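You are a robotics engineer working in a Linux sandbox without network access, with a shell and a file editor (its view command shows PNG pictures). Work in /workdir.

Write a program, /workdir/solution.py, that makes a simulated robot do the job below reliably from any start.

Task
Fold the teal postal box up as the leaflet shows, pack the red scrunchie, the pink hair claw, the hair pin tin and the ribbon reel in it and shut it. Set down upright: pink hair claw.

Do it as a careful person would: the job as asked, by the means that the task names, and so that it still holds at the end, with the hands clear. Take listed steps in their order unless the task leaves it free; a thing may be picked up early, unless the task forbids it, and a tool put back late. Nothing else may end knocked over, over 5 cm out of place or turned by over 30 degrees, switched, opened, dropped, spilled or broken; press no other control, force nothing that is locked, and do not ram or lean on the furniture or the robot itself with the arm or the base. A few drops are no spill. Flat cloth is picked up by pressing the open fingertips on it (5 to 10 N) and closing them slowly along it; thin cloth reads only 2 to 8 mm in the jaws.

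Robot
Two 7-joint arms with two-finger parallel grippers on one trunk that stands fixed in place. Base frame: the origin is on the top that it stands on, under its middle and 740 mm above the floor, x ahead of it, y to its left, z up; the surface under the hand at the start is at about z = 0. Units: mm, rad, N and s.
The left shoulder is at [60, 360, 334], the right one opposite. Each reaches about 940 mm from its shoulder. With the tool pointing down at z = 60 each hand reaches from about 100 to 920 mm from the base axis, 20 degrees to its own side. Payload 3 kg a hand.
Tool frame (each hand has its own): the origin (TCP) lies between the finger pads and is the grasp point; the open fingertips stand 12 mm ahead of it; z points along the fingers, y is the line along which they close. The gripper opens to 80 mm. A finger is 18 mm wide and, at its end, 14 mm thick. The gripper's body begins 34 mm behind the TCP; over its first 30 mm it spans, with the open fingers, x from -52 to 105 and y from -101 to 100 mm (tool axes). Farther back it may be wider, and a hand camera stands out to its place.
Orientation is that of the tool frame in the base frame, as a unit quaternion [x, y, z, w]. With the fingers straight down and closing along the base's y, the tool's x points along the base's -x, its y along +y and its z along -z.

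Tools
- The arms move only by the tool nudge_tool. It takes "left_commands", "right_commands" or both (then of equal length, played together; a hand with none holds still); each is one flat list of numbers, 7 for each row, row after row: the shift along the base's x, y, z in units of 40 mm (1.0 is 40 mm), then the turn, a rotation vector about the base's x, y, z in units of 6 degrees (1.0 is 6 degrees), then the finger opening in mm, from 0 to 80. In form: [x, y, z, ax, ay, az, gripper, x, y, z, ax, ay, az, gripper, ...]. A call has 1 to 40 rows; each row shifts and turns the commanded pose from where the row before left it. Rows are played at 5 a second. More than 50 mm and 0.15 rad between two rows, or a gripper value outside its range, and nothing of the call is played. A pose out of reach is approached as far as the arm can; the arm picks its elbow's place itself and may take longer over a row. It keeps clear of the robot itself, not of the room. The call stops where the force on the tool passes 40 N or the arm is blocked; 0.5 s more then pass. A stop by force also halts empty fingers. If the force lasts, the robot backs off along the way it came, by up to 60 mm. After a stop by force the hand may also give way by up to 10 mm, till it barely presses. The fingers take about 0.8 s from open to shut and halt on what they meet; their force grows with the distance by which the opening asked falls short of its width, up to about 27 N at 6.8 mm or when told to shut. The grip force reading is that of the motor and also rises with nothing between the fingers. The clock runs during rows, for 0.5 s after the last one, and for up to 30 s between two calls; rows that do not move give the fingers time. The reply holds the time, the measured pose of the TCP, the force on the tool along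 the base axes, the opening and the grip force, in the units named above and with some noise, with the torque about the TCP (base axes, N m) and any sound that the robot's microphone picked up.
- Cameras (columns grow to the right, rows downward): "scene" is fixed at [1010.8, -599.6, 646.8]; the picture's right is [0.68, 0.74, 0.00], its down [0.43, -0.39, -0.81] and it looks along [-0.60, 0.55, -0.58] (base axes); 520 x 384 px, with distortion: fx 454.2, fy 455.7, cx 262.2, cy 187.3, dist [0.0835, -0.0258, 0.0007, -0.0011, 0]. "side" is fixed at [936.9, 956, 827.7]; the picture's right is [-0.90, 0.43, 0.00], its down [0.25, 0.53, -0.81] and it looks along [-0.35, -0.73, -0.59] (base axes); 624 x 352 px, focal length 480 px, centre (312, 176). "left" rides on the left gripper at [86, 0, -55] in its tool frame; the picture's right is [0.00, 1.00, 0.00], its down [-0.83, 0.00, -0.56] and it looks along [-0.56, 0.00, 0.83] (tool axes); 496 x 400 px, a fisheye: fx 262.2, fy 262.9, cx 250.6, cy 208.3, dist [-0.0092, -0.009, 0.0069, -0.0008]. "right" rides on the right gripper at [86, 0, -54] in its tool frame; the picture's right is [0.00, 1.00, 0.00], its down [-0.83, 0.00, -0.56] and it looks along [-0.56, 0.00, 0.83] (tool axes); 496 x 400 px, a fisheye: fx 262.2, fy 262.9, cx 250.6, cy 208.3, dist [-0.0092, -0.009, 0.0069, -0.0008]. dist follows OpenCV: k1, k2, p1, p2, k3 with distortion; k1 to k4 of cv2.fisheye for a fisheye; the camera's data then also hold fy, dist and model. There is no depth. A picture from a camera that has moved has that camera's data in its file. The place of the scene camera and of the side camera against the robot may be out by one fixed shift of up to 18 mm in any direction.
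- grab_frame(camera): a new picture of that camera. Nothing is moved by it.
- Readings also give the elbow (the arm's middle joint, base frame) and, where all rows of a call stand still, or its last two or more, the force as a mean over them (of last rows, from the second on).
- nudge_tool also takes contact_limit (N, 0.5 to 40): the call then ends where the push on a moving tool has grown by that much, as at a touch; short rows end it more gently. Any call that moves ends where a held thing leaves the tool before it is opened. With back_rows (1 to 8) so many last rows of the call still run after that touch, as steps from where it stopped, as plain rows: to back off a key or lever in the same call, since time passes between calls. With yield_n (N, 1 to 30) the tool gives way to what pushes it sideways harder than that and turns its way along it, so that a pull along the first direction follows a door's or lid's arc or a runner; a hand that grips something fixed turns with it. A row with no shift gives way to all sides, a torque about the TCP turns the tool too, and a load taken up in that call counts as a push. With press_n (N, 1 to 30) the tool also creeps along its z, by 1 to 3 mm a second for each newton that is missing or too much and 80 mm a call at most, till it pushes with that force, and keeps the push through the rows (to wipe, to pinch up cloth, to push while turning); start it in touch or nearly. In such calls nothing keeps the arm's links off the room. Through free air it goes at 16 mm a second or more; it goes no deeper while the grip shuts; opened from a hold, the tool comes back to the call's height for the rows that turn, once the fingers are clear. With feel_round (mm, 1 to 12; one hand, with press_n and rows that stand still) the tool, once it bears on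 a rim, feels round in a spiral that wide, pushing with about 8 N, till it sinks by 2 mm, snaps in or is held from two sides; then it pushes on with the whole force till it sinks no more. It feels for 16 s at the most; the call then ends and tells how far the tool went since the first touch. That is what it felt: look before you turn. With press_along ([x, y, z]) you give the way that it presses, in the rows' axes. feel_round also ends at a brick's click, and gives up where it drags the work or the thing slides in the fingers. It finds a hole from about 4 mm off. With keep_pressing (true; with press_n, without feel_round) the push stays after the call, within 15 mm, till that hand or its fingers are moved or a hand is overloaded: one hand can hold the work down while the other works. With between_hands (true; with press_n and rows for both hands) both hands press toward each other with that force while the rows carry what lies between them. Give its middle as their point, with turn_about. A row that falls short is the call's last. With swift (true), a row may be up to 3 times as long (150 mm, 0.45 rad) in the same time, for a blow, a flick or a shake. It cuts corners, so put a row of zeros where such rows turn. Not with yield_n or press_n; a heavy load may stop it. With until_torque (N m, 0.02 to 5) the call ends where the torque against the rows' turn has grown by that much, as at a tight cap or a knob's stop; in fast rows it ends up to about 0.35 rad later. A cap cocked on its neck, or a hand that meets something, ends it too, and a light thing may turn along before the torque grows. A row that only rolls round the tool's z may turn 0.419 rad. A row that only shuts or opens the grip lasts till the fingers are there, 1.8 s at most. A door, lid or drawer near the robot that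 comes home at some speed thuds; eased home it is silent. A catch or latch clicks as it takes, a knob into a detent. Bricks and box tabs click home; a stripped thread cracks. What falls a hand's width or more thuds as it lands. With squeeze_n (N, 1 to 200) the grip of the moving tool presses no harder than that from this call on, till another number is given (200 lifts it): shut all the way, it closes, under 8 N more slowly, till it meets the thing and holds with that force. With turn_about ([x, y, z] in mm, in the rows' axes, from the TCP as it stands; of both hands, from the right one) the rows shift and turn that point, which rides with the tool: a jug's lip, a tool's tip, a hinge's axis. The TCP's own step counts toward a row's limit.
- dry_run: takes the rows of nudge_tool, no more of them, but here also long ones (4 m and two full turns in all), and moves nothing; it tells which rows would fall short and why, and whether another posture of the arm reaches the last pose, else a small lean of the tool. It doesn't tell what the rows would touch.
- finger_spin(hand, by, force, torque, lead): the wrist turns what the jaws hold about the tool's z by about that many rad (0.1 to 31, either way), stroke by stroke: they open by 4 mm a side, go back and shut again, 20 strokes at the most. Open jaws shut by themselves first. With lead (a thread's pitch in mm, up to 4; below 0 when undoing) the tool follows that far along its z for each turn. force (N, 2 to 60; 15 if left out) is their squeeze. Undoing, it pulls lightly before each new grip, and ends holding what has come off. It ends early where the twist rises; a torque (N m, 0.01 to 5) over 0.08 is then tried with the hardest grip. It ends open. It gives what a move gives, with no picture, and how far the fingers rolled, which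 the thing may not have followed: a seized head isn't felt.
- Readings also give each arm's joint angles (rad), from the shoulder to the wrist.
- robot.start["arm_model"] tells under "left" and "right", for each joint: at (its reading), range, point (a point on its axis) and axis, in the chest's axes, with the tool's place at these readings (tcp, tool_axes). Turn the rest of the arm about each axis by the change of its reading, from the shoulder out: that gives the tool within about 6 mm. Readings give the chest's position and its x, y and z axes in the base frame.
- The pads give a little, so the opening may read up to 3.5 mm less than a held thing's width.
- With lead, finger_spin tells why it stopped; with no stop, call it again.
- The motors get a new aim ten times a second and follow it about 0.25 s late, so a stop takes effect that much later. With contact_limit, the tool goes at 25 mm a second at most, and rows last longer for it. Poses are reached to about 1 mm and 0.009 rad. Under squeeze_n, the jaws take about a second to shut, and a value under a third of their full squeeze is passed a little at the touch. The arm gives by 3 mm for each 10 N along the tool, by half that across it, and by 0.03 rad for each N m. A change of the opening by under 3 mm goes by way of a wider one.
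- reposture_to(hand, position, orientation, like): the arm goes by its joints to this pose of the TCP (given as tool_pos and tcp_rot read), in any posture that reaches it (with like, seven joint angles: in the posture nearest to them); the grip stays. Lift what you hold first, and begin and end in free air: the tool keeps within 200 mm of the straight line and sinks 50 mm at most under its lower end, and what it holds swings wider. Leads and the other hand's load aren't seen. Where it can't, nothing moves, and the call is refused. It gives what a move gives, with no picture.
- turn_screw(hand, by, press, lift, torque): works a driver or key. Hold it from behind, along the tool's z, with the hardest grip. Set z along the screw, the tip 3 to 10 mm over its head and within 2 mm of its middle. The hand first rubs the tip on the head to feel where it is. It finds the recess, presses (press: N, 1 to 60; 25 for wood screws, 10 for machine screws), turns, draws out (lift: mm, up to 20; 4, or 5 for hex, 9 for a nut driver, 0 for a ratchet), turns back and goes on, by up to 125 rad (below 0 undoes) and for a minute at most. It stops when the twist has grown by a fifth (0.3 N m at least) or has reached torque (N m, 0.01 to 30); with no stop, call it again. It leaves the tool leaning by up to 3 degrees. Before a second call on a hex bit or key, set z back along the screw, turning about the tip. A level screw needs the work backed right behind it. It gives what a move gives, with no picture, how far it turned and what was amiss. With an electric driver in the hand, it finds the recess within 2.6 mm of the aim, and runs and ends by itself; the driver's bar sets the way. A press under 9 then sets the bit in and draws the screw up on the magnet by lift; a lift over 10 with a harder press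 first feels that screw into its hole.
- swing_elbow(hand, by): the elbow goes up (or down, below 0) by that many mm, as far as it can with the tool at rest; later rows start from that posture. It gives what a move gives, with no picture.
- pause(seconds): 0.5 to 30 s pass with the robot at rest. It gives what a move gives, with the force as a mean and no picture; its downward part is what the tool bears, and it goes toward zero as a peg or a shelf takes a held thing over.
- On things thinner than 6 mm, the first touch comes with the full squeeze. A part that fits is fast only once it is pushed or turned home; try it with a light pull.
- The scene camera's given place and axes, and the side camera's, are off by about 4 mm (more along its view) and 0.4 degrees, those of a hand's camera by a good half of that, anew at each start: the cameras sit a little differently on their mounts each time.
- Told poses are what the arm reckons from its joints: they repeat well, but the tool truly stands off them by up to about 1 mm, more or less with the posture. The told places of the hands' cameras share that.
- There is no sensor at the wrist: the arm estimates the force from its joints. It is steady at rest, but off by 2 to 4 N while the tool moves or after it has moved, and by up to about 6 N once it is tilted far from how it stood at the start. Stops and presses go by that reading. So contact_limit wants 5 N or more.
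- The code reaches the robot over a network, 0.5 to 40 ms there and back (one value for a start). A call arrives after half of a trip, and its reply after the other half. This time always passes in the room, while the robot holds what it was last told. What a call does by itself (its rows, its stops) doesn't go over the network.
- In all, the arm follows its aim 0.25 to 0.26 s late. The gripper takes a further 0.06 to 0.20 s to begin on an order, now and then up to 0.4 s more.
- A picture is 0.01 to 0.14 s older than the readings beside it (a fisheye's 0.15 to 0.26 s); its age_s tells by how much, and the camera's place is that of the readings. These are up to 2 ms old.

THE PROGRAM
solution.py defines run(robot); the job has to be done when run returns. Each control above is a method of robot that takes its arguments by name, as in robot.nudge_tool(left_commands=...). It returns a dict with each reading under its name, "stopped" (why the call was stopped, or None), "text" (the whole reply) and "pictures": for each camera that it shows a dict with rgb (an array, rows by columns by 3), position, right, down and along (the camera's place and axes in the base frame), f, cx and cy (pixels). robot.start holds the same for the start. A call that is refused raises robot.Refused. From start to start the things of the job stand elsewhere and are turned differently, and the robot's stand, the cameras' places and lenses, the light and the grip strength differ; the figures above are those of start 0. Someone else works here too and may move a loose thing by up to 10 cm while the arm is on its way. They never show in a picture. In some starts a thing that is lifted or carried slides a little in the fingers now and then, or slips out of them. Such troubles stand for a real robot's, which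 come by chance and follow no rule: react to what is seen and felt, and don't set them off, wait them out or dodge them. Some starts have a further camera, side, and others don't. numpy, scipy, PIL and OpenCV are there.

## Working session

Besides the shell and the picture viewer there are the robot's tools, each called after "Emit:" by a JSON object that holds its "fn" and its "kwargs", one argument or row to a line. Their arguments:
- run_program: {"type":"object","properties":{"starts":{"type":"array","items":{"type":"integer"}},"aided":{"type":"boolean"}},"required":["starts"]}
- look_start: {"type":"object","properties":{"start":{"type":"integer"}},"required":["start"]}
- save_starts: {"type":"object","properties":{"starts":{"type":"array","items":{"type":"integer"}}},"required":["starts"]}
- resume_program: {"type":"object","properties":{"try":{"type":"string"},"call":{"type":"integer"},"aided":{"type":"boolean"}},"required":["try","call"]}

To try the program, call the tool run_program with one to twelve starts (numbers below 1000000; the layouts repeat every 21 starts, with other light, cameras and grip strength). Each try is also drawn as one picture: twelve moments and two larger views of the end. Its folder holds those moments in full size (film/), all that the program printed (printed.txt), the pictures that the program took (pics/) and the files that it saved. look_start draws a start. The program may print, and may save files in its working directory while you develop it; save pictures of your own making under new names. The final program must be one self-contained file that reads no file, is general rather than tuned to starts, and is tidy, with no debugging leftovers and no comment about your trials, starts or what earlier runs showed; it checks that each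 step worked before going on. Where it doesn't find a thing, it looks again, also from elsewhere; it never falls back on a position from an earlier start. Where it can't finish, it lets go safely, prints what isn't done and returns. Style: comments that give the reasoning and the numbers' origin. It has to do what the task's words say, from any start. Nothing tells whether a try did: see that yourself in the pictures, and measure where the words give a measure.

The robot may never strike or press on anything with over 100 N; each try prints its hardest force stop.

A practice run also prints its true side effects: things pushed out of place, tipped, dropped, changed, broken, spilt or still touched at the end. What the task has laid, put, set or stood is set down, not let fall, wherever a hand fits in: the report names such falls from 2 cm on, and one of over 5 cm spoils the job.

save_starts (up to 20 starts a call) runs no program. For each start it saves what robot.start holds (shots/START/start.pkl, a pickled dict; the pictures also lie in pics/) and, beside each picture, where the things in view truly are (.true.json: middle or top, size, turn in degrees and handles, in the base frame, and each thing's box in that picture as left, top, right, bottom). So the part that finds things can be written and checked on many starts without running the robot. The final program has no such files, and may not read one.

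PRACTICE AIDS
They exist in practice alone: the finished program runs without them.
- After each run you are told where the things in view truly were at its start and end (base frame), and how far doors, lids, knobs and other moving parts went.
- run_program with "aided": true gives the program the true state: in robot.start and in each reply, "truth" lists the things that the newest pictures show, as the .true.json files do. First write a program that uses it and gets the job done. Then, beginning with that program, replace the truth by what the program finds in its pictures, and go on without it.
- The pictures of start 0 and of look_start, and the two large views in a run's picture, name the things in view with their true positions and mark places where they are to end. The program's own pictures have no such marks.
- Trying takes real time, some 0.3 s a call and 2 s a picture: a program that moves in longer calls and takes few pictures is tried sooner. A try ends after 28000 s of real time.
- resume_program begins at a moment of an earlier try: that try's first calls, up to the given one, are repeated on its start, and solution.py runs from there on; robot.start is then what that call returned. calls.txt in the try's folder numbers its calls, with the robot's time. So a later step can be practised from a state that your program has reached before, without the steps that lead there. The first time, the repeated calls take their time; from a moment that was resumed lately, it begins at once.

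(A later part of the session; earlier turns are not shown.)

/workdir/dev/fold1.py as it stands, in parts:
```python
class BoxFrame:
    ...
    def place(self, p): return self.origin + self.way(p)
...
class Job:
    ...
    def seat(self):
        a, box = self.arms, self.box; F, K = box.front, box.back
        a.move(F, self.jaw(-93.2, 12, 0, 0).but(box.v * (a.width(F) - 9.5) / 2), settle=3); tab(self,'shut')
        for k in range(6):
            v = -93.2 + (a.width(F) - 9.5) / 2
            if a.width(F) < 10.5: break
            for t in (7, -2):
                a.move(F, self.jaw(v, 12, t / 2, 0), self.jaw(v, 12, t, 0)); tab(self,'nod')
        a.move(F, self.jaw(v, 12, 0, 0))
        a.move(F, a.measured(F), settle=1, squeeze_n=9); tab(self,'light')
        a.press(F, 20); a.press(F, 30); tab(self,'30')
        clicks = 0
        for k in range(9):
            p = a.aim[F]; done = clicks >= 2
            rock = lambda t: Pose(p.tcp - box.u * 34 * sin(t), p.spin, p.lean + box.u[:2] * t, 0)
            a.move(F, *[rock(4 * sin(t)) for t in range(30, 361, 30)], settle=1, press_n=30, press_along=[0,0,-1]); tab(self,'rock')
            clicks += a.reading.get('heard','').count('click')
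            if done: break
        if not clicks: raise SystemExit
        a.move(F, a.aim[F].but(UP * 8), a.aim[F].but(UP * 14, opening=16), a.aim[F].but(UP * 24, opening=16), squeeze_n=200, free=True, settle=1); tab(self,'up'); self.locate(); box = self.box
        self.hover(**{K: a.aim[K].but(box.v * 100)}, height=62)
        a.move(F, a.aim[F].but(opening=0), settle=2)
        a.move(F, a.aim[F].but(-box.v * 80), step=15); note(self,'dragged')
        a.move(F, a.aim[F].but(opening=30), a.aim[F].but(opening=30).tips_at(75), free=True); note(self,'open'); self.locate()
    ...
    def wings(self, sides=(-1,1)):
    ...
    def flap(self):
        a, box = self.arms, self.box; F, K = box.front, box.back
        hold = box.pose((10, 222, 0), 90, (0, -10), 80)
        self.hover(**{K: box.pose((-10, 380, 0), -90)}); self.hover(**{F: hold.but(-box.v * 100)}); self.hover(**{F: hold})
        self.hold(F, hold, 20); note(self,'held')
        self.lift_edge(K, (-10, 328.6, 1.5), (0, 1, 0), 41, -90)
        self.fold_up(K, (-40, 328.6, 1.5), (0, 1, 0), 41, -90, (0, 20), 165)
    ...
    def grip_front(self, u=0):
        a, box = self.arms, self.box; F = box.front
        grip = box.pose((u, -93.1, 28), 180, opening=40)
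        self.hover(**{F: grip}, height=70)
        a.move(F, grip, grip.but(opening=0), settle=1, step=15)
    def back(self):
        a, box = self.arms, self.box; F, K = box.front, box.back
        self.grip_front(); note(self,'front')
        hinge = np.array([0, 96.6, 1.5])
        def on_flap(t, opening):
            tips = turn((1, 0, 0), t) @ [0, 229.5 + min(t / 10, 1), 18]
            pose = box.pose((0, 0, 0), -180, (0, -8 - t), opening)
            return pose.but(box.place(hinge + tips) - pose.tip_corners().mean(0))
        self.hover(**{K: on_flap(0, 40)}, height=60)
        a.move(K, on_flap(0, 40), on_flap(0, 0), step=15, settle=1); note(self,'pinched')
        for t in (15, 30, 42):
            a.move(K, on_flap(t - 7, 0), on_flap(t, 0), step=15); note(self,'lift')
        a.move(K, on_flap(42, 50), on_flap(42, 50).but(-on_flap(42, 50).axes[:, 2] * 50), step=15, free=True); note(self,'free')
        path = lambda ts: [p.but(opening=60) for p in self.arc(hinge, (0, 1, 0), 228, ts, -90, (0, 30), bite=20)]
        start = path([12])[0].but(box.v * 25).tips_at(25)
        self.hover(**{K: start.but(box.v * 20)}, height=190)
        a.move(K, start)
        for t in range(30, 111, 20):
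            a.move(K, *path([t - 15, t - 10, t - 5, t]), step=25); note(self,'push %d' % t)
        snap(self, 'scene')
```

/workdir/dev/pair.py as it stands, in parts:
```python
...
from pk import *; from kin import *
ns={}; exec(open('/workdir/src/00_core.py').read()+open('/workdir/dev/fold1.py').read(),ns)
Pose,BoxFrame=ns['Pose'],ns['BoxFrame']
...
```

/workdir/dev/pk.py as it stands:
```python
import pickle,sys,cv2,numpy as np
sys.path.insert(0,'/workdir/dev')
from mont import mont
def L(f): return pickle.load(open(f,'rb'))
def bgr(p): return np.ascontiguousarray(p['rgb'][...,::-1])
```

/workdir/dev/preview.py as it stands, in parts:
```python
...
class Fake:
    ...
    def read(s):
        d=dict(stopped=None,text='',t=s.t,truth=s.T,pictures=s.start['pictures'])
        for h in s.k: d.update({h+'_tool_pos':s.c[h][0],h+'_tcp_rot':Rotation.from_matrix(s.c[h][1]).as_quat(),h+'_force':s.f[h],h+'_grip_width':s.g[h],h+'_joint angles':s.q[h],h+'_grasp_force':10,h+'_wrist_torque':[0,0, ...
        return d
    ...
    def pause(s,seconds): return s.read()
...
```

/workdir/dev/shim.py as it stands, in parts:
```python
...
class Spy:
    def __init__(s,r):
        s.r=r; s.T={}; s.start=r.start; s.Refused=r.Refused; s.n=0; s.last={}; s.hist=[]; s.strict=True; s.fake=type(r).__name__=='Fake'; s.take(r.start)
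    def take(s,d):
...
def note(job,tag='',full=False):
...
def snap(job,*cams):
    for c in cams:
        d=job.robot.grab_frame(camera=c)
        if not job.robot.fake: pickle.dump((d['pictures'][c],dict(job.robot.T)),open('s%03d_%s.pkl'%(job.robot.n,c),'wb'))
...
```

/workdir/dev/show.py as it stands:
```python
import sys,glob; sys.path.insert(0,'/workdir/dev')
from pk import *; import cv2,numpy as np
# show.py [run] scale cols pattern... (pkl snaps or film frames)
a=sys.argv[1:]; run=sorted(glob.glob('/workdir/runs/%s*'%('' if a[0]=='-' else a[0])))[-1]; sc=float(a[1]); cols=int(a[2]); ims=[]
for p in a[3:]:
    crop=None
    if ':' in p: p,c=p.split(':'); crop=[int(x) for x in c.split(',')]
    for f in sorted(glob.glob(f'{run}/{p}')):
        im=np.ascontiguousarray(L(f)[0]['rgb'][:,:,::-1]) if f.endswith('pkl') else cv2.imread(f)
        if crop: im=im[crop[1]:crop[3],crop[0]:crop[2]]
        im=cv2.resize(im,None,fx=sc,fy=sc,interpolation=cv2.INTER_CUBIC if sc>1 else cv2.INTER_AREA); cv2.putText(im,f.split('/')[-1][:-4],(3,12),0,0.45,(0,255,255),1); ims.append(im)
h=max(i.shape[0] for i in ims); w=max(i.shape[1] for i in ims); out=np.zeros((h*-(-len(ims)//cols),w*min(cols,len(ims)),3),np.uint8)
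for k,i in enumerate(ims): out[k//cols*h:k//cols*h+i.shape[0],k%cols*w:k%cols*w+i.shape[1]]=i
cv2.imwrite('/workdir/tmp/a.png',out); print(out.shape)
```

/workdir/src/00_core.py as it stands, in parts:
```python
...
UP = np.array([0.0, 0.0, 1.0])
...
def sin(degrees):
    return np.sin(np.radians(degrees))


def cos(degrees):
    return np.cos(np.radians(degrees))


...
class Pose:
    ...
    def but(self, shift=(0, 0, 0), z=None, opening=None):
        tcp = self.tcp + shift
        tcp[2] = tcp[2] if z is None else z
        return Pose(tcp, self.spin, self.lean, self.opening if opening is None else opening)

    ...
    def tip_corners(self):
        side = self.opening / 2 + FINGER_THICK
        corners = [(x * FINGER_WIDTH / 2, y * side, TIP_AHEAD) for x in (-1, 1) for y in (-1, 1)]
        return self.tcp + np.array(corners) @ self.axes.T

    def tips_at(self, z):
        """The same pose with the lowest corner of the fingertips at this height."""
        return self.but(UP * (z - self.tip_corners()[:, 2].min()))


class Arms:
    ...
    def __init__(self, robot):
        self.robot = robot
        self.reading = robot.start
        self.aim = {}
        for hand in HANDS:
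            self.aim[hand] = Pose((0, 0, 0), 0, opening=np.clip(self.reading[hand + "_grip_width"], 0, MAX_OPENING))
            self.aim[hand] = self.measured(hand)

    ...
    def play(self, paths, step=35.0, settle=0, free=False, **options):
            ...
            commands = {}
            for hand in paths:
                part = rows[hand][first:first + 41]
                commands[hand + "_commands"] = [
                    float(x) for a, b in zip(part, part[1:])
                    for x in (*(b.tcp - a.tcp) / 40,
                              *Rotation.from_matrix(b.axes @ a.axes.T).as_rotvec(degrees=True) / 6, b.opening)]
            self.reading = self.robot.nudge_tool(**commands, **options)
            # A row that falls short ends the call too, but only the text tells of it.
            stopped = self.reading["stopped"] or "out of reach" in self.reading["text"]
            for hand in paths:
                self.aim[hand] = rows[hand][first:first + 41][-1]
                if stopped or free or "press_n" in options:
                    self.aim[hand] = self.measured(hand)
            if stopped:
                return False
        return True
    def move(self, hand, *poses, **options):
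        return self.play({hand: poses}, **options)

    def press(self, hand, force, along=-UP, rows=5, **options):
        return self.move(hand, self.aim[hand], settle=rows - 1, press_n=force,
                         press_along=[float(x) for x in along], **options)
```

Emit:
{"fn": "resume_program", "kwargs": {
  "try": "057_start4",
  "call": 107,
  "aided": true
}}

```text
start 4: the program crashed; ended at 270 s after 1 calls; force stops 0; side effects: post box front is still touched; post box inner is still touched; post box right side is still touched; post box left side is still touched; picture: runs/058_start4/film.png
truly, at the start (base frame, mm): teal postal box middle [526.0, 61.0, 2.0], turned 5.0 degrees; red scrunchie middle [495.0, -223.0, 14.0], its own corners [[517.0, -240.0, 14.0], [516.0, -204.0, 13.0], [472.0, -204.0, 13.0], [471.0, -238.0, 14.0]], 73% lying open; teal postal box inside top [526.0, 63.0, 3.0], turned 5.0 degrees; pink hair claw middle [491.0, -305.0, 19.0], turned 87.0 degrees; hair pin tin middle [401.0, -301.0, 14.0], turned 87.0 degrees; ribbon reel middle [405.0, -219.0, 15.0], turned 87.0 degrees; teal postal box right side middle [642.0, 71.0, 2.0], turned to 0.0 degrees (shut 90.0, open 0.0); teal postal box right back ear middle [632.0, 191.0, 2.0], turned to 0.0 degrees (shut 90.0, open 0.0); teal postal box back wall middle [516.0, 182.0, 2.0], turned to -0.0 degrees (shut 90.0, open 0.0); teal postal box right front ear middle [652.0, -51.0, 2.0], turned to -0.0 degrees (shut 90.0, open 0.0); teal postal box front wall middle [536.0, -60.0, 2.0], turned to -0.0 degrees (shut 90.0, open 0.0); order tray middle [448.0, -262.0, 6.0], turned 87.0 degrees; teal postal box right lid wing middle [612.0, 310.0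, 2.0], turned to 0.0 degrees (shut 90.0, open 0.0); teal postal box wall top middle [539.0, -87.0, 2.0], turned to -0.0 degrees (shut 90.0, open 0.0); teal postal box left side middle [411.0, 52.0, 2.0], turned to 0.0 degrees (shut 90.0, open 0.0); teal postal box lid middle [507.0, 298.0, 2.0], turned to 0.0 degrees (shut 90.0, open 0.0)
truly, at the end (base frame, mm): teal postal box middle [528.0, 60.0, 1.0], turned 4.0 degrees; red scrunchie middle [495.0, -223.0, 14.0], its own corners [[517.0, -240.0, 14.0], [516.0, -204.0, 13.0], [472.0, -204.0, 13.0], [471.0, -238.0, 14.0]], 73% lying open; teal postal box inside top [528.0, 62.0, 3.0], turned 4.0 degrees; pink hair claw middle [491.0, -305.0, 19.0], turned 87.0 degrees; hair pin tin middle [401.0, -301.0, 14.0], turned 87.0 degrees; ribbon reel middle [405.0, -219.0, 15.0], turned 87.0 degrees; teal postal box right front ear middle [596.0, -28.0, 26.0], turned to 90.6 degrees (shut 90.0, open 0.0); teal postal box back wall middle [521.0, 181.0, 2.0], turned to 0.1 degrees (shut 90.0, open 0.0); teal postal box inner wall middle [533.0, -21.0, 27.0], turned to 62.7 degrees (shut 90.0, open 0.0); teal postal box front wall middle [534.0, -36.0, 26.0], turned to 89.6 degrees (shut 90.0, open 0.0); teal postal box wall top middle [534.0, -33.0, 50.0], turned to 95.7 degrees (shut 90.0, open 0.0); teal postal box right back ear middle [586.0, 160.0, 26.0], turned to 84.8 degrees (shut 90.0, open 0.0); teal postal box left back ear middle [458.0, 151.0, 26.0], turned to 85.7 degrees (shut 90.0, open 0.0); teal postal box right side middle [620.0, 66.0, 26.0], turned to 89.9 degrees (shut 90.0, open 0.0); teal postal box left front ear middle [472.0, -37.0, 26.0], turned to 89.6 degrees (shut 90.0, open 0.0); teal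 postal box left side middle [437.0, 55.0, 26.0], turned to 90.3 degrees (shut 90.0, open 0.0)
truly, parts that move: teal postal box right side turns from 90 (shut) to 0 (open) degrees: 0 at the start, 0 to 92 on the way, 89.9 at the end; teal postal box right back ear turns from 90 (shut) to 0 (open) degrees: 0 at the start, -0.7 to 149.8 on the way, 84.8 at the end; teal postal box back wall turns from 90 (shut) to 0 (open) degrees: -0 at the start, -1.5 to 0.5 on the way, 0.1 at the end; teal postal box right front ear turns from 90 (shut) to 0 (open) degrees: -0 at the start, -0.7 to 147.6 on the way, 90.6 at the end; teal postal box front wall turns from 90 (shut) to 0 (open) degrees: -0 at the start, -0.1 to 90.1 on the way, 89.6 at the end; teal postal box right lid wing turns from 90 (shut) to 0 (open) degrees: 0 at the start, 0 to 0.1 on the way, 0.1 at the end; teal postal box wall top turns from 90 (shut) to 0 (open) degrees: -0 at the start, -0.3 to 97.8 on the way, 95.7 at the end; teal postal box left side turns from 90 (shut) to 0 (open) degrees: 0 at the start, 0 to 92 on the way, 90.3 at the end
Traceback (most recent call last):
  File "solution.py", line 437, in run
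    job.seat()
    ~~~~~~~~^^
  File "solution.py", line 279, in seat
    a.move(F, self.jaw(-93.2, 12, 0, 0).but(box.v * (a.width(F) - 9.5) / 2), settle=3); tab(self,'shut')
    ~~~~~~^^^^^^^^^^^^^^^^^^^^^^^^^^^^^^^^^^^^^^^^^^^^^^^^^^^^^^^^^^^^^^^^^^^^^^^^^^^^
  File "solution.py", line 141, in move
    return self.play({hand: poses}, **options)
           ~~~~~~~~~^^^^^^^^^^^^^^^^^^^^^^^^^^
  File "solution.py", line 129, in play
    self.reading = self.robot.nudge_tool(**commands, **options)
                   ~~~~~~~~~~~~~~~~~~~~~^^^^^^^^^^^^^^^^^^^^^^^
  File "solution.py", line 399, in g
    s.bad=getattr(s,'bad',0)+('out of reach' in d.get('text','') or bool(d.get('stopped')))
          ~~~~~~~~~~~~~~~~~~^^~~~~~~~~~~~~~~~~~~~~~~~~~~~~~~~~~~~~~~~~~~~~~~~~~~~~~~~~~~~~~
TypeError: unsupported operand type(s) for +: 'function' and 'bool'
```

```bash
cd /workdir && dev/log | cut -c1-150
```

```text
cat: /workdir/runs/058_start4/log.txt: No such file or directory
```

```bash
cd /workdir && sed -i "s/s.bad=getattr(s,'bad',0)+/s.bad+=/; s/s.strict=True; /s.strict=True; s.bad=0; /" dev/shim.py && dev/mk <<'E'
    a.aim[F]=a.aim[F].but(opening=21)
    job.seat()
E
```

```text
(no output)
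```

Emit:
{"fn": "resume_program", "kwargs": {
  "try": "057_start4",
  "call": 107,
  "aided": true
}}

```text
start 4: the program ran to its end; ended at 311 s after 20 calls; force stops 0; side effects: post box front is still touched; post box inner is still touched; post box roll is still touched; post box right side is still touched; post box left side is still touched; picture: runs/059_start4/film.png
truly, at the start (base frame, mm): teal postal box middle [526.0, 61.0, 2.0], turned 5.0 degrees; red scrunchie middle [495.0, -223.0, 14.0], its own corners [[517.0, -240.0, 14.0], [516.0, -204.0, 13.0], [472.0, -204.0, 13.0], [471.0, -238.0, 14.0]], 73% lying open; teal postal box inside top [526.0, 63.0, 3.0], turned 5.0 degrees; pink hair claw middle [491.0, -305.0, 19.0], turned 87.0 degrees; hair pin tin middle [401.0, -301.0, 14.0], turned 87.0 degrees; ribbon reel middle [405.0, -219.0, 15.0], turned 87.0 degrees; teal postal box right side middle [642.0, 71.0, 2.0], turned to 0.0 degrees (shut 90.0, open 0.0); teal postal box right back ear middle [632.0, 191.0, 2.0], turned to 0.0 degrees (shut 90.0, open 0.0); teal postal box back wall middle [516.0, 182.0, 2.0], turned to -0.0 degrees (shut 90.0, open 0.0); teal postal box right front ear middle [652.0, -51.0, 2.0], turned to -0.0 degrees (shut 90.0, open 0.0); teal postal box front wall middle [536.0, -60.0, 2.0], turned to -0.0 degrees (shut 90.0, open 0.0); order tray middle [448.0, -262.0, 6.0], turned 87.0 degrees; teal postal box right lid wing middle [612.0, 310.0, 2.0], turned to 0.0 degrees (shut 90.0, open 0.0); teal postal box wall top middle [539.0, -87.0, 2.0], turned to -0.0 degrees (shut 90.0, open 0.0); teal postal box left side middle [411.0, 52.0, 2.0], turned to 0.0 degrees (shut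 90.0, open 0.0); teal postal box lid middle [507.0, 298.0, 2.0], turned to 0.0 degrees (shut 90.0, open 0.0)
truly, at the end (base frame, mm): teal postal box middle [529.0, 60.0, 1.0], turned 4.0 degrees; red scrunchie middle [495.0, -223.0, 14.0], its own corners [[517.0, -240.0, 14.0], [516.0, -204.0, 13.0], [472.0, -204.0, 13.0], [471.0, -238.0, 14.0]], 73% lying open; teal postal box inside top [529.0, 62.0, 3.0], turned 4.0 degrees; pink hair claw middle [491.0, -305.0, 19.0], turned 87.0 degrees; hair pin tin middle [401.0, -301.0, 14.0], turned 87.0 degrees; ribbon reel middle [405.0, -219.0, 15.0], turned 87.0 degrees; teal postal box right front ear middle [597.0, -29.0, 26.0], turned to 89.6 degrees (shut 90.0, open 0.0); teal postal box back wall middle [521.0, 181.0, 2.0], turned to 0.1 degrees (shut 90.0, open 0.0); teal postal box inner wall middle [534.0, -30.0, 26.0], turned to 89.0 degrees (shut 90.0, open 0.0); teal postal box front wall middle [535.0, -36.0, 26.0], turned to 89.7 degrees (shut 90.0, open 0.0); teal postal box wall top middle [535.0, -33.0, 50.0], turned to 91.5 degrees (shut 90.0, open 0.0); teal postal box right back ear middle [587.0, 160.0, 26.0], turned to 84.8 degrees (shut 90.0, open 0.0); teal postal box left back ear middle [459.0, 151.0, 26.0], turned to 85.6 degrees (shut 90.0, open 0.0); teal postal box right side middle [620.0, 66.0, 26.0], turned to 89.4 degrees (shut 90.0, open 0.0); teal postal box left side middle [438.0, 54.0, 26.0], turned to 90.7 degrees (shut 90.0, open 0.0); teal postal box lid middle [513.0, 297.0, 2.0], turned to -0.1 degrees (shut 90.0, open 0.0)
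truly, parts that move: teal postal box right side turns from 90 (shut) to 0 (open) degrees: 0 at the start, 0 to 90.1 on the way, 89.4 at the end; teal postal box right back ear turns from 90 (shut) to 0 (open) degrees: 0 at the start, 0 to 84.8 on the way, 84.8 at the end; teal postal box back wall turns from 90 (shut) to 0 (open) degrees: -0 at the start, -0 to 0.1 on the way, 0.1 at the end; teal postal box right front ear turns from 90 (shut) to 0 (open) degrees: -0 at the start, -0 to 91.3 on the way, 89.6 at the end; teal postal box front wall turns from 90 (shut) to 0 (open) degrees: -0 at the start, -0 to 90.5 on the way, 89.7 at the end; teal postal box right lid wing turns from 90 (shut) to 0 (open) degrees: 0 at the start, 0 to 0 on the way, 0 at the end; teal postal box wall top turns from 90 (shut) to 0 (open) degrees: -0 at the start, -0 to 96.6 on the way, 91.5 at the end; teal postal box left side turns from 90 (shut) to 0 (open) degrees: 0 at the start, 0 to 91.6 on the way, 90.7 at the end
```

```bash
cd /workdir && dev/log | cut -c1-150
```

```text
#1 shut FW89.6 WT95.8 IW62.7 tab -71.3 3.3 |F 51.8 -86.9 17.5 f -4 -1 22 g22.0 22N
#2 nod FW88.7 WT94.7 IW65.3 tab -72.6 3.3 |F 51.7 -87.6 16.6 f -0 -0 16 g20.5 23N
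#3 nod FW90.5 WT88.4 IW71.8 tab -72.7 3.2 |F 51.9 -87.0 15.2 f -4 0 16 g21.9 24N
#4 nod FW88.7 WT82.1 IW84.0 tab -77.7 3.1 |F 51.9 -89.2 14.8 f -0 -2 17 g17.5 20N
#5 nod FW90.5 WT77.2 IW89.0 tab -77.9 3.1 |F 51.8 -88.8 13.8 f -1 1 13 g18.4 22N
#6 nod FW89.3 WT71.4 IW102.2 tab -84.5 2.9 |F 51.7 -91.2 13.6 f -2 1 13 g12.9 24N
#7 nod FW90.5 WT72.0 IW108.1 tab -90.1 2.3 |F 51.9 -93.5 12.6 f -5 -5 10 g9.3 21N
#9 light FW89.8 WT74.1 IW106.2 tab -90.2 2.2 |F 52.0 -93.2 12.3 f -0 6 9 g9.3 10N
  TXT 10 heard: click, click
#11 30 FW89.8 WT86.9 IW93.7 tab -90.2 0.7 |F 52.3 -93.4 6.2 f -7 2 29 g9.3 10N
#12 rock FW89.8 WT90.4 IW90.2 tab -90.2 0.3 |F 53.5 -93.3 5.8 f -4 -0 29 g9.3 10N
#13 rock FW89.8 WT90.8 IW89.8 tab -90.2 0.2 |F 53.4 -93.5 5.7 f -3 0 30 g9.3 10N
#14 rock FW89.9 WT90.9 IW89.7 tab -90.2 0.2 |F 53.6 -93.6 5.9 f -2 -0 29 g9.3 10N
#15 rock FW89.8 WT91.0 IW89.5 tab -90.1 0.2 |F 53.6 -93.6 5.8 f -2 -0 30 g9.3 10N
#16 rock FW89.8 WT91.1 IW89.4 tab -90.1 0.2 |F 53.4 -93.4 5.8 f -4 -2 31 g9.3 10N
#17 rock FW89.7 WT91.2 IW89.3 tab -90.1 0.2 |F 53.5 -93.5 5.8 f -5 -0 30 g9.3 10N
#18 rock FW89.9 WT91.4 IW89.2 tab -90.2 0.1 |F 53.6 -93.4 5.8 f -3 -3 31 g9.3 10N
#19 rock FW89.9 WT91.5 IW89.1 tab -90.2 0.1 |F 53.7 -93.5 5.8 f -2 -2 31 g9.3 10N
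#20 rock FW89.7 WT91.5 IW89.0 tab -90.1 0.2 |F 53.7 -93.5 5.8 f -1 -0 28 g9.3 10N
```

```bash
cd /workdir && python3 - <<'E'
s=open('src/00_core.py').read()
s=s.replace("        self.aim = {}\n","        self.clicks = 0\n        self.aim = {}\n")
s=s.replace("""            # A row that falls""","""            self.clicks += (self.reading.get("heard") or "").count("click")
            # A row that falls""")
open('src/00_core.py','w').write(s)
s=open('dev/fold1.py').read()
s=s.replace("        clicks = 0\n","").replace("done = clicks >= 2","done = a.clicks >= 2").replace("            clicks += a.reading.get('heard','').count('click')\n","").replace("if not clicks","if not a.clicks")
open('dev/fold1.py','w').write(s)
E
dev/mk <<'E'
    a.aim[F]=a.aim[F].but(opening=21)
    job.seat(); job.wings(); job.flap(); job.back()
E
```

```text
(no output)
```

Emit:
{"fn": "resume_program", "kwargs": {
  "try": "057_start4",
  "call": 107,
  "aided": true
}}

```text
start 4: the program ran to its end; ended at 476 s after 101 calls; force stops 0; side effects: post box front is still touched; post box inner is still touched; picture: runs/060_start4/film.png
truly, at the start (base frame, mm): teal postal box middle [526.0, 61.0, 2.0], turned 5.0 degrees; red scrunchie middle [495.0, -223.0, 14.0], its own corners [[517.0, -240.0, 14.0], [516.0, -204.0, 13.0], [472.0, -204.0, 13.0], [471.0, -238.0, 14.0]], 73% lying open; teal postal box inside top [526.0, 63.0, 3.0], turned 5.0 degrees; pink hair claw middle [491.0, -305.0, 19.0], turned 87.0 degrees; hair pin tin middle [401.0, -301.0, 14.0], turned 87.0 degrees; ribbon reel middle [405.0, -219.0, 15.0], turned 87.0 degrees; teal postal box right side middle [642.0, 71.0, 2.0], turned to 0.0 degrees (shut 90.0, open 0.0); teal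 postal box right back ear middle [632.0, 191.0, 2.0], turned to 0.0 degrees (shut 90.0, open 0.0); teal postal box back wall middle [516.0, 182.0, 2.0], turned to -0.0 degrees (shut 90.0, open 0.0); teal postal box right front ear middle [652.0, -51.0, 2.0], turned to -0.0 degrees (shut 90.0, open 0.0); teal postal box front wall middle [536.0, -60.0, 2.0], turned to -0.0 degrees (shut 90.0, open 0.0); order tray middle [448.0, -262.0, 6.0], turned 87.0 degrees; teal postal box right lid wing middle [612.0, 310.0, 2.0], turned to 0.0 degrees (shut 90.0, open 0.0); teal postal box wall top middle [539.0, -87.0, 2.0], turned to -0.0 degrees (shut 90.0, open 0.0); teal postal box left side middle [411.0, 52.0, 2.0], turned to 0.0 degrees (shut 90.0, open 0.0); teal postal box lid middle [507.0, 298.0, 2.0], turned to 0.0 degrees (shut 90.0, open 0.0)
truly, at the end (base frame, mm): teal postal box middle [547.0, -18.0, 2.0], turned 4.0 degrees; red scrunchie middle [495.0, -223.0, 14.0], its own corners [[517.0, -240.0, 14.0], [516.0, -204.0, 13.0], [472.0, -204.0, 13.0], [471.0, -238.0, 14.0]], 73% lying open; teal postal box inside top [547.0, -16.0, 3.0], turned 4.0 degrees; pink hair claw middle [491.0, -305.0, 19.0], turned 87.0 degrees; hair pin tin middle [401.0, -301.0, 14.0], turned 87.0 degrees; ribbon reel middle [405.0, -219.0, 15.0], turned 87.0 degrees; teal postal box wall top middle [554.0, -111.0, 51.0], turned to 88.7 degrees (shut 90.0, open 0.0); teal postal box inner wall middle [554.0, -108.0, 27.0], turned to 91.8 degrees (shut 90.0, open 0.0); teal postal box front wall middle [554.0, -114.0, 27.0], turned to 89.5 degrees (shut 90.0, open 0.0); teal postal box right front ear middle [616.0, -106.0, 27.0], turned to 89.6 degrees (shut 90.0, open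 0.0); teal postal box left side middle [456.0, -25.0, 26.0], turned to 90.6 degrees (shut 90.0, open 0.0); teal postal box right side middle [638.0, -11.0, 26.0], turned to 89.1 degrees (shut 90.0, open 0.0); order tray middle [448.0, -262.0, 6.0], turned 87.0 degrees; teal postal box right back ear middle [604.0, 83.0, 26.0], turned to 84.7 degrees (shut 90.0, open 0.0); teal postal box left back ear middle [476.0, 72.0, 26.0], turned to 85.8 degrees (shut 90.0, open 0.0); teal postal box back wall middle [537.0, 103.0, 3.0], turned to 3.8 degrees (shut 90.0, open 0.0)
truly, parts that move: teal postal box right side turns from 90 (shut) to 0 (open) degrees: 0 at the start, 0 to 90.1 on the way, 89.1 at the end; teal postal box right back ear turns from 90 (shut) to 0 (open) degrees: 0 at the start, 0 to 84.8 on the way, 84.7 at the end; teal postal box back wall turns from 90 (shut) to 0 (open) degrees: -0 at the start, -0.1 to 3.8 on the way, 3.8 at the end; teal postal box right front ear turns from 90 (shut) to 0 (open) degrees: -0 at the start, -0 to 91.3 on the way, 89.6 at the end; teal postal box front wall turns from 90 (shut) to 0 (open) degrees: -0 at the start, -0 to 90.5 on the way, 89.5 at the end; teal postal box right lid wing turns from 90 (shut) to 0 (open) degrees: 0 at the start, 0 to 158.3 on the way, 94.5 at the end; teal postal box wall top turns from 90 (shut) to 0 (open) degrees: -0 at the start, -0 to 96.6 on the way, 88.7 at the end; teal postal box left side turns from 90 (shut) to 0 (open) degrees: 0 at the start, 0 to 91.4 on the way, 90.6 at the end
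```

```bash
cd /workdir && dev/log | grep -v -E ' (held|table|edge) '| cut -c1-150
```

```text
#1 shut FW89.6 WT95.8 IW62.7 tab -71.3 3.3 |F 51.8 -86.9 17.5 f -4 -1 22 g22.0 22N
#2 nod FW88.7 WT94.7 IW65.3 tab -72.6 3.3 |F 51.7 -87.6 16.6 f -0 -0 16 g20.5 23N
#3 nod FW90.5 WT88.4 IW71.8 tab -72.7 3.2 |F 51.9 -87.0 15.2 f -4 0 16 g21.9 24N
#4 nod FW88.7 WT82.1 IW84.0 tab -77.7 3.1 |F 51.9 -89.2 14.8 f -0 -2 17 g17.5 20N
#5 nod FW90.5 WT77.2 IW89.0 tab -77.9 3.1 |F 51.8 -88.8 13.8 f -1 1 13 g18.4 22N
#6 nod FW89.3 WT71.4 IW102.3 tab -84.6 2.9 |F 51.6 -91.2 13.5 f -2 0 13 g12.9 24N
#7 nod FW90.5 WT70.4 IW109.7 tab -90.2 2.5 |F 52.0 -93.5 12.8 f -4 -5 10 g9.3 21N
#9 light FW89.9 WT73.3 IW106.9 tab -90.2 2.3 |F 51.9 -93.4 12.4 f -0 5 8 g9.3 10N
  TXT 10 heard: click, click
#11 30 FW89.8 WT84.9 IW95.6 tab -90.2 0.9 |F 52.1 -93.4 6.4 f -7 1 29 g9.3 10N
#12 rock FW89.9 WT90.7 IW89.9 tab -90.2 0.2 |F 53.4 -93.5 5.8 f -4 -0 28 g9.3 10N
#13 up FW89.4 WT90.2 IW88.9 tab -88.9 0.4 |F 51.3 -93.8 16.6 f -0 1 1 g16.3 0N
#16 t292 dragged box 532 -21 3.7 LS91 RS89 RFE90 LBE86 RBE85 FW90 WT90 IW90 |F 52 -94 16.5 f -0 3 1 g9 |K 2 258 55.5 f -1 -0 -1 g70
#17 t294 open box 532 -21 3.7 WT89 |F 51 -93 75.0 f -3 0 1 g30 |K 2 258 55.5 f -1 -1 -1 g70
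#29 t319 SLIP box 541 -21 3.8 LW1 RW2 |F -123 242 30.6 f -2 4 1 g0 |K 52 250 6.3 f 7 -1 15 g80
#34 t326 SLIP box 545 -20 3.6 LW9 |F -121 240 29.8 f -2 2 -0 g0 |K 46 250 6.3 f 5 -1 15 g79
#39 t334 lift box 545 -20 3.2 LW58 |F -119 241 29.2 f -8 2 2 g0 |K 46 250 6.1 f 7 -1 15 g79
#42 t339 touch box 545 -20 3.5 LW26 |F -141 206 5.2 f -2 1 2 g0 |K 46 250 6.2 f 5 -1 15 g79
#43 t341 raised box 545 -20 3.5 LW55 |F -120 207 29.8 f -9 1 3 g0 |K 46 250 6.2 f 5 -0 15 g79
#45 t344 bent box 545 -20 3.5 LW148 |F -77 206 14.0 f -0 3 9 g0 |K 46 250 6.2 f 5 1 15 g79
#46 t356 free box 545 -20 3.5 LW88 |F -114 205 71.8 f -0 1 2 g0 |K 46 250 6.2 f 5 0 15 g79
#58 t374 lift box 542 -18 3.8 RW49 |F -39 223 6.1 f -12 -3 20 g79 |K 123 227 33.2 f 11 3 4 g0
#61 t379 touch box 543 -18 4.0 RW24 |F -39 223 6.3 f -7 -1 19 g79 |K 133 270 10.1 f 8 -3 2 g0
#62 t381 raised box 544 -17 4.0 RW71 |F -39 223 6.3 f -7 -1 18 g79 |K 109 270 32.7 f 4 -2 -2 g0
#64 t384 bent box 544 -17 4.0 RW158 |F -39 222 6.3 f -7 -0 19 g79 |K 69 270 13.9 f -4 -1 6 g0
#65 t397 free box 544 -17 4.0 RW95 |F -39 223 6.3 f -5 0 17 g79 |K 105 270 74.3 f -0 -1 1 g0
#78 t422 lift box 547 -20 4.1 FL50 |F 10 223 4.4 f -5 -10 21 g80 |K -12 364 32.9 f -3 9 6 g0
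#81 t426 touch box 547 -19 4.3 FL29 |F 11 223 4.7 f -3 -4 19 g80 |K -41 369 6.6 f -2 4 2 g0
#82 t428 raised box 547 -18 4.1 FL85 |F 10 223 4.7 f -3 -4 19 g80 |K -43 341 29.8 f -2 2 -2 g0
#84 t431 bent box 547 -18 4.3 FL162 |F 11 223 4.7 f -3 -4 19 g80 |K -41 309 10.1 f 1 -1 7 g0
#85 t444 free box 547 -18 4.3 FL97 |F 11 223 4.7 f -2 -2 20 g80 |K -42 343 72.6 f 1 -0 -1 g0
#87 t450 front box 547 -18 4.3 IW92 |F 0 -94 27.4 f -3 3 2 g9 |K -42 343 72.5 f -2 0 0 g0
#89 t456 pinched box 547 -18 4.3  |F 0 -94 27.4 f -1 2 2 g9 |K 0 326 19.0 f -0 -4 -0 g3
#90 t458 lift box 547 -18 4.3 TILT1 BW8 LID7 |F 1 -94 27.5 f -1 1 2 g10 |K 0 314 78.5 f -1 -1 -1 g3
#91 t459 lift box 547 -18 4.3 TILT2 BW19 LID14 FL96 |F 0 -94 27.4 f -1 -0 -0 g9 |K 0 288 132.8 f -1 -2 -1 g3
#92 t461 lift box 547 -18 4.3 TILT1 BW29 |F 0 -94 27.4 f -3 -1 -0 g9 |K 0 256 169.0 f 1 -1 2 g3
#93 t463 free box 547 -18 4.3 BW4 LID-1 |F 1 -94 27.6 f -2 -1 0 g9 |K 0 217 201.0 f 0 -1 1 g50
#96 t470 push 30 box 547 -18 4.3 LID-2 FL98 |F 0 -93 27.7 f 1 1 1 g9 |K -0 292 92.4 f -1 -1 -1 g60
#97 t472 push 50 box 547 -18 4.3  |F 0 -94 27.6 f -0 2 1 g9 |K 0 242 153.2 f -1 -1 0 g60
#98 t473 push 70 box 547 -18 4.3  |F 0 -94 27.6 f -0 3 0 g9 |K 0 177 191.9 f -0 -2 -1 g60
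#99 t474 push 90 box 547 -18 4.4  |F 0 -94 27.7 f -0 3 1 g9 |K 0 106 204.5 f -2 -0 0 g60
#100 t476 push 110 box 547 -18 4.4  |F 0 -94 27.6 f -1 2 2 g9 |K 1 34 193.4 f -2 -2 2 g60
```

```bash
cd /workdir && python3 - <<'E'
s=open('dev/fold1.py').read()
s=s.replace("self.grip_front(); note","self.grip_front(-30); note").replace("@ [0, 229.5 + min","@ [20, 229.5 + min").replace("(0, -8 - t), opening)","(0, -8 - 0.65 * t), opening)")
s=s.replace("for t in (15, 30, 42):","for t in (20, 40, 55, 68):").replace("on_flap(t - 7, 0), on_flap(t, 0)","on_flap(t - 10, 0), on_flap(t - 5, 0), on_flap(t, 0)")
s=s.replace("        a.move(K, on_flap(42, 50), on_flap(42, 50).but(-on_flap(42, 50).axes[:, 2] * 50), step=15, free=True)","""        self.robot.pause(seconds=8)
        a.move(K, *[on_flap(t, 0) for t in range(63, 22, -5)], on_flap(23, 50), on_flap(23, 50).but(-on_flap(23, 50).axes[:, 2] * 50), step=25, free=True)""")
s=s.replace("height=190)","height=150)")
open('dev/fold1.py','w').write(s)
E
dev/mk <<'E'
    job.back()
E
python3 dev/preview.py 4,533,-16,3 4,510,-16,-5; grep -n "#85" runs/060_start4/log.txt | cut -c1-30
```

```text
4,533,-16,3 t=37 lift@22 arms=21
4,510,-16,-5 t=37 lift@22 arms=21
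42:#85 t444 free box 547 -18 4
```

Emit:
{"fn": "resume_program", "kwargs": {
  "try": "060_start4",
  "call": 192,
  "aided": true
}}

```text
start 4: the program ran to its end; ended at 487 s after 18 calls; force stops 0; side effects: post box front is still touched; post box inner is still touched; post box lid is still touched; picture: runs/061_start4/film.png
truly, at the start (base frame, mm): teal postal box middle [526.0, 61.0, 2.0], turned 5.0 degrees; red scrunchie middle [495.0, -223.0, 14.0], its own corners [[517.0, -240.0, 14.0], [516.0, -204.0, 13.0], [472.0, -204.0, 13.0], [471.0, -238.0, 14.0]], 73% lying open; teal postal box inside top [526.0, 63.0, 3.0], turned 5.0 degrees; pink hair claw middle [491.0, -305.0, 19.0], turned 87.0 degrees; hair pin tin middle [401.0, -301.0, 14.0], turned 87.0 degrees; ribbon reel middle [405.0, -219.0, 15.0], turned 87.0 degrees; teal postal box right side middle [642.0, 71.0, 2.0], turned to 0.0 degrees (shut 90.0, open 0.0); teal postal box right back ear middle [632.0, 191.0, 2.0], turned to 0.0 degrees (shut 90.0, open 0.0); teal postal box back wall middle [516.0, 182.0, 2.0], turned to -0.0 degrees (shut 90.0, open 0.0); teal postal box right front ear middle [652.0, -51.0, 2.0], turned to -0.0 degrees (shut 90.0, open 0.0); teal postal box front wall middle [536.0, -60.0, 2.0], turned to -0.0 degrees (shut 90.0, open 0.0); order tray middle [448.0, -262.0, 6.0], turned 87.0 degrees; teal postal box right lid wing middle [612.0, 310.0, 2.0], turned to 0.0 degrees (shut 90.0, open 0.0); teal postal box wall top middle [539.0, -87.0, 2.0], turned to -0.0 degrees (shut 90.0, open 0.0); teal postal box left side middle [411.0, 52.0, 2.0], turned to 0.0 degrees (shut 90.0, open 0.0); teal postal box lid middle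 [507.0, 298.0, 2.0], turned to 0.0 degrees (shut 90.0, open 0.0)
truly, at the end (base frame, mm): teal postal box middle [547.0, -18.0, 2.0], turned 4.0 degrees; red scrunchie middle [495.0, -223.0, 14.0], its own corners [[517.0, -240.0, 14.0], [516.0, -204.0, 13.0], [472.0, -204.0, 13.0], [471.0, -238.0, 14.0]], 73% lying open; teal postal box inside top [547.0, -16.0, 3.0], turned 4.0 degrees; pink hair claw middle [491.0, -305.0, 19.0], turned 87.0 degrees; hair pin tin middle [401.0, -301.0, 14.0], turned 87.0 degrees; ribbon reel middle [405.0, -219.0, 15.0], turned 87.0 degrees; teal postal box wall top middle [554.0, -111.0, 51.0], turned to 88.8 degrees (shut 90.0, open 0.0); teal postal box inner wall middle [553.0, -108.0, 27.0], turned to 91.7 degrees (shut 90.0, open 0.0); teal postal box front wall middle [554.0, -114.0, 26.0], turned to 89.6 degrees (shut 90.0, open 0.0); teal postal box lid flap middle [547.0, -18.0, 201.0], turned to 94.8 degrees (shut 90.0, open 0.0); teal postal box lid middle [542.0, 41.0, 131.0], turned to 34.4 degrees (shut 90.0, open 0.0); teal postal box left side middle [456.0, -24.0, 26.0], turned to 90.5 degrees (shut 90.0, open 0.0); teal postal box right lid wing middle [629.0, 29.0, 125.0], turned to 94.5 degrees (shut 90.0, open 0.0); teal postal box left lid wing middle [456.0, 16.0, 125.0], turned to 87.8 degrees (shut 90.0, open 0.0); teal postal box right side middle [638.0, -11.0, 26.0], turned to 89.1 degrees (shut 90.0, open 0.0); order tray middle [448.0, -262.0, 6.0], turned 87.0 degrees
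truly, parts that move: teal postal box right side turns from 90 (shut) to 0 (open) degrees: 0 at the start, 0 to 90.1 on the way, 89.1 at the end; teal postal box right back ear turns from 90 (shut) to 0 (open) degrees: 0 at the start, 0 to 84.8 on the way, 84.8 at the end; teal postal box back wall turns from 90 (shut) to 0 (open) degrees: -0 at the start, -0.1 to 0.2 on the way, -0.1 at the end; teal postal box right front ear turns from 90 (shut) to 0 (open) degrees: -0 at the start, -0 to 91.3 on the way, 89.6 at the end; teal postal box front wall turns from 90 (shut) to 0 (open) degrees: -0 at the start, -0 to 90.5 on the way, 89.6 at the end; teal postal box right lid wing turns from 90 (shut) to 0 (open) degrees: 0 at the start, 0 to 158.3 on the way, 94.5 at the end; teal postal box wall top turns from 90 (shut) to 0 (open) degrees: -0 at the start, -0 to 96.6 on the way, 88.8 at the end; teal postal box left side turns from 90 (shut) to 0 (open) degrees: 0 at the start, 0 to 91.4 on the way, 90.5 at the end
```

```bash
cd /workdir && dev/log | grep -v -E ' (held|table|edge) '| cut -c1-150; python3 dev/show.py - 1 2 'film/11*' 's0*'
```

```text
#2 t450 front box 547 -17 4.3 LS91 RS89 RFE90 LBE86 RBE85 FW90 WT89 IW92 LW88 RW94 FL97 |F -30 -93 28.5 f -3 2 2 g9 |K -42 342 72.6 f -2 0 -0 g0
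#4 t456 pinched box 547 -18 4.3 FL99 |F -30 -93 28.5 f -1 -1 2 g9 |K 20 326 19.8 f 0 1 0 g3
#5 t458 lift box 547 -18 4.3 BW11 LID11 FL89 |F -30 -93 28.4 f -2 -0 1 g9 |K 19 307 97.5 f -0 0 0 g3
#6 t460 lift box 547 -18 4.3 BW20 LID24 FL79 |F -30 -94 28.4 f -3 -1 -0 g9 |K 19 261 163.9 f -0 1 -0 g3
#7 t462 lift box 547 -18 4.3 BW31 LID30 FL73 |F -30 -93 28.4 f -2 -2 2 g9 |K 20 214 200.9 f 0 -1 1 g3
#8 t463 lift box 547 -18 4.1 BW41 LID34 FL68 |F -30 -94 28.5 f -1 0 3 g9 |K 18 166 222.2 f 2 -1 1 g3
#10 t475 free box 547 -18 4.1 BW11 LID13 FL87 |F -30 -94 28.4 f -1 2 3 g9 |K 18 281 154.4 f -2 -2 -0 g50
#13 t482 push 30 box 547 -18 4.1 LBE87 BW18 LID15 FL95 |F -30 -94 28.5 f -1 1 3 g9 |K -1 292 91.3 f -1 -1 0 g60
#14 t483 push 50 box 547 -18 4.1 BW29 LID25 |F -30 -94 28.4 f -2 1 1 g9 |K -0 241 152.5 f -2 -0 2 g60
#15 t485 push 70 box 547 -18 4.1 BW45 LID33 |F -30 -94 28.4 f -2 0 2 g9 |K 0 177 191.5 f -1 -2 -0 g60
#16 t486 push 90 box 547 -18 4.1 BW62 LID34 |F -30 -94 28.4 f -1 -0 1 g9 |K 0 106 205.1 f -1 -0 0 g60
#17 t487 push 110 box 547 -18 4.1 BW84 |F -30 -94 28.4 f -0 -0 1 g9 |K 0 34 192.9 f 0 -1 0 g60
(400, 1280, 3)
```

```bash
cd /workdir && cat >> dev/fold1.py <<'E'
    def on_lid(self, wall, lid, r=158, opening=60):
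        box = self.box
        ray = lambda t: np.array([0, cos(t), sin(t)])
        p = np.array([0, 96.6, 1.5]) + 49.2 * ray(wall) + r * ray(lid) + 1.5 * ray(lid - 90)
        pose = box.pose((0, 0, 0), -90, (0, np.interp(lid, (120, 180), (30, -10))), opening)
        corners = pose.tip_corners(); reach = corners @ -box.v
        return pose.but(box.place(p) - corners[reach > reach.max() - 0.5].mean(0))
    def shut(self):
        a, box = self.arms, self.box; F, K = box.front, box.back
        a.move(F, a.aim[F].but(opening=30), a.aim[F].but(opening=30).tips_at(56), box.pose((-30, -230, 80), 180, opening=30), step=15); note(self,'F left')
        for t in (130, 145, 160, 166, 170, 175, 180):
            a.move(K, self.on_lid(84 if t < 172 else 88, t), step=10); note(self,'close %d' % t)
        a.press(K, 12); note(self,'pressed'); snap(self,'scene')
        self.robot.pause(seconds=10)
        a.move(K, a.aim[K].but(UP * 20), step=5); note(self,'up')
        a.move(K, a.aim[K].but(UP * 150 + box.v * 50), step=15); note(self,'up'); snap(self,'scene'); note(self,'end',True)
E
dev/mk <<'E'
    job.shut()
E
```

```text
(no output)
```

Emit:
{"fn": "resume_program", "kwargs": {
  "try": "061_start4",
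  "call": 210,
  "aided": true
}}

```text
start 4: the program ran to its end; ended at 499 s after 8 calls; force stops 1, the hardest at 45 N; side effects: post box lid is still touched; picture: runs/062_start4/film.png
truly, at the start (base frame, mm): teal postal box middle [526.0, 61.0, 2.0], turned 5.0 degrees; red scrunchie middle [495.0, -223.0, 14.0], its own corners [[517.0, -240.0, 14.0], [516.0, -204.0, 13.0], [472.0, -204.0, 13.0], [471.0, -238.0, 14.0]], 73% lying open; teal postal box inside top [526.0, 63.0, 3.0], turned 5.0 degrees; pink hair claw middle [491.0, -305.0, 19.0], turned 87.0 degrees; hair pin tin middle [401.0, -301.0, 14.0], turned 87.0 degrees; ribbon reel middle [405.0, -219.0, 15.0], turned 87.0 degrees; teal postal box right side middle [642.0, 71.0, 2.0], turned to 0.0 degrees (shut 90.0, open 0.0); teal postal box right back ear middle [632.0, 191.0, 2.0], turned to 0.0 degrees (shut 90.0, open 0.0); teal postal box back wall middle [516.0, 182.0, 2.0], turned to -0.0 degrees (shut 90.0, open 0.0); teal postal box right front ear middle [652.0, -51.0, 2.0], turned to -0.0 degrees (shut 90.0, open 0.0); teal postal box front wall middle [536.0, -60.0, 2.0], turned to -0.0 degrees (shut 90.0, open 0.0); order tray middle [448.0, -262.0, 6.0], turned 87.0 degrees; teal postal box right lid wing middle [612.0, 310.0, 2.0], turned to 0.0 degrees (shut 90.0, open 0.0); teal postal box wall top middle [539.0, -87.0, 2.0], turned to -0.0 degrees (shut 90.0, open 0.0); teal postal box left side middle [411.0, 52.0, 2.0], turned to 0.0 degrees (shut 90.0, open 0.0); teal postal box lid middle [507.0, 298.0, 2.0], turned to 0.0 degrees (shut 90.0, open 0.0)
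truly, at the end (base frame, mm): teal postal box middle [549.0, -44.0, 2.0], turned 4.0 degrees; red scrunchie middle [495.0, -223.0, 14.0], its own corners [[517.0, -240.0, 14.0], [516.0, -204.0, 13.0], [472.0, -204.0, 13.0], [471.0, -238.0, 14.0]], 73% lying open; teal postal box inside top [549.0, -42.0, 3.0], turned 4.0 degrees; pink hair claw middle [491.0, -305.0, 19.0], turned 87.0 degrees; hair pin tin middle [401.0, -301.0, 14.0], turned 87.0 degrees; ribbon reel middle [405.0, -219.0, 15.0], turned 87.0 degrees; teal postal box lid middle [549.0, -38.0, 69.0], turned to 77.9 degrees (shut 90.0, open 0.0); teal postal box lid flap middle [555.0, -135.0, 69.0], turned to 76.7 degrees (shut 90.0, open 0.0); teal postal box wall top middle [555.0, -137.0, 51.0], turned to 87.8 degrees (shut 90.0, open 0.0); teal postal box inner wall middle [555.0, -134.0, 27.0], turned to 91.3 degrees (shut 90.0, open 0.0); teal postal box right lid wing middle [634.0, -39.0, 51.0], turned to 94.5 degrees (shut 90.0, open 0.0); teal postal box front wall middle [555.0, -141.0, 26.0], turned to 89.4 degrees (shut 90.0, open 0.0); teal postal box left lid wing middle [462.0, -51.0, 51.0], turned to 88.4 degrees (shut 90.0, open 0.0); teal postal box right side middle [641.0, -38.0, 26.0], turned to 89.1 degrees (shut 90.0, open 0.0); teal postal box left side middle [458.0, -50.0, 26.0], turned to 90.5 degrees (shut 90.0, open 0.0); order tray middle [448.0, -262.0, 6.0], turned 87.0 degrees
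truly, parts that move: teal postal box right side turns from 90 (shut) to 0 (open) degrees: 0 at the start, 0 to 89.1 on the way, 89.1 at the end; teal postal box right back ear turns from 90 (shut) to 0 (open) degrees: 0 at the start, 0 to 90 on the way, 90 at the end; teal postal box back wall turns from 90 (shut) to 0 (open) degrees: -0 at the start, -0.1 to 90.5 on the way, 90.5 at the end; teal postal box right front ear turns from 90 (shut) to 0 (open) degrees: -0 at the start, -0 to -0 on the way, -0 at the end; teal postal box front wall turns from 90 (shut) to 0 (open) degrees: -0 at the start, -0 to 89.8 on the way, 89.4 at the end; teal postal box right lid wing turns from 90 (shut) to 0 (open) degrees: 0 at the start, 0 to 94.5 on the way, 94.5 at the end; teal postal box wall top turns from 90 (shut) to 0 (open) degrees: -0 at the start, -0 to 89 on the way, 87.8 at the end; teal postal box left side turns from 90 (shut) to 0 (open) degrees: 0 at the start, 0 to 90.8 on the way, 90.5 at the end
```

```bash
cd /workdir && dev/log | grep -v -E ' (held|table|edge) '| cut -c1-190; python3 dev/show.py - 1.3 2 's0*'
```

```text
#1 t491 F left box 548 -26 4.4 LS90 RS89 RBE89 FW89 WT88 IW91 BW84 LID30 LW88 RW94 FL79 |F -32 -221 79.7 f -0 2 0 g30 |K 0 43 193.0 f 0 -0 0 g60
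#2 t492 close 130 box 548 -28 4.1 BW90 LID35 |F -31 -219 79.7 f 1 2 0 g30 |K 0 20 168.3 f -0 0 1 g60
#3 t494 close 145 box 548 -33 3.9 LID50 |F -30 -215 79.7 f 1 2 1 g30 |K 1 -2 140.2 f -0 -3 1 g60
#4 t496 close 160 box 548 -35 4.0 LID66 |F -30 -212 79.7 f 1 1 1 g30 |K 1 -19 105.1 f 1 -2 1 g60
#5 t496 close 166 box 547 -36 3.9 LID74 |F -29 -212 79.6 f 1 2 1 g30 |K 2 -24 89.1 f -2 1 0 g60
#6 t497 close 170 box 547 -37 3.9 LID78 |F -28 -210 79.7 f 0 2 1 g30 |K 2 -25 80.6 f -1 0 2 g60
#7 t498 close 175 box 550 -42 3.8  |F -30 -206 80.1 f -1 2 2 g30 |K 2 -25 80.6 f -7 9 29 g60
  STOP 8 stopped in row 2 (left hand): the force on the tool passed its limit at 45 N 
Traceback (most recent call last):
  File "/workdir/dev/show.py", line 12, in <module>
    h=max(i.shape[0] for i in ims); w=max(i.shape[1] for i in ims); out=np.zeros((h*-(-len(ims)//cols),w*min(cols,len(ims)),3),np.uint8)
ValueError: max() iterable argument is empty
```

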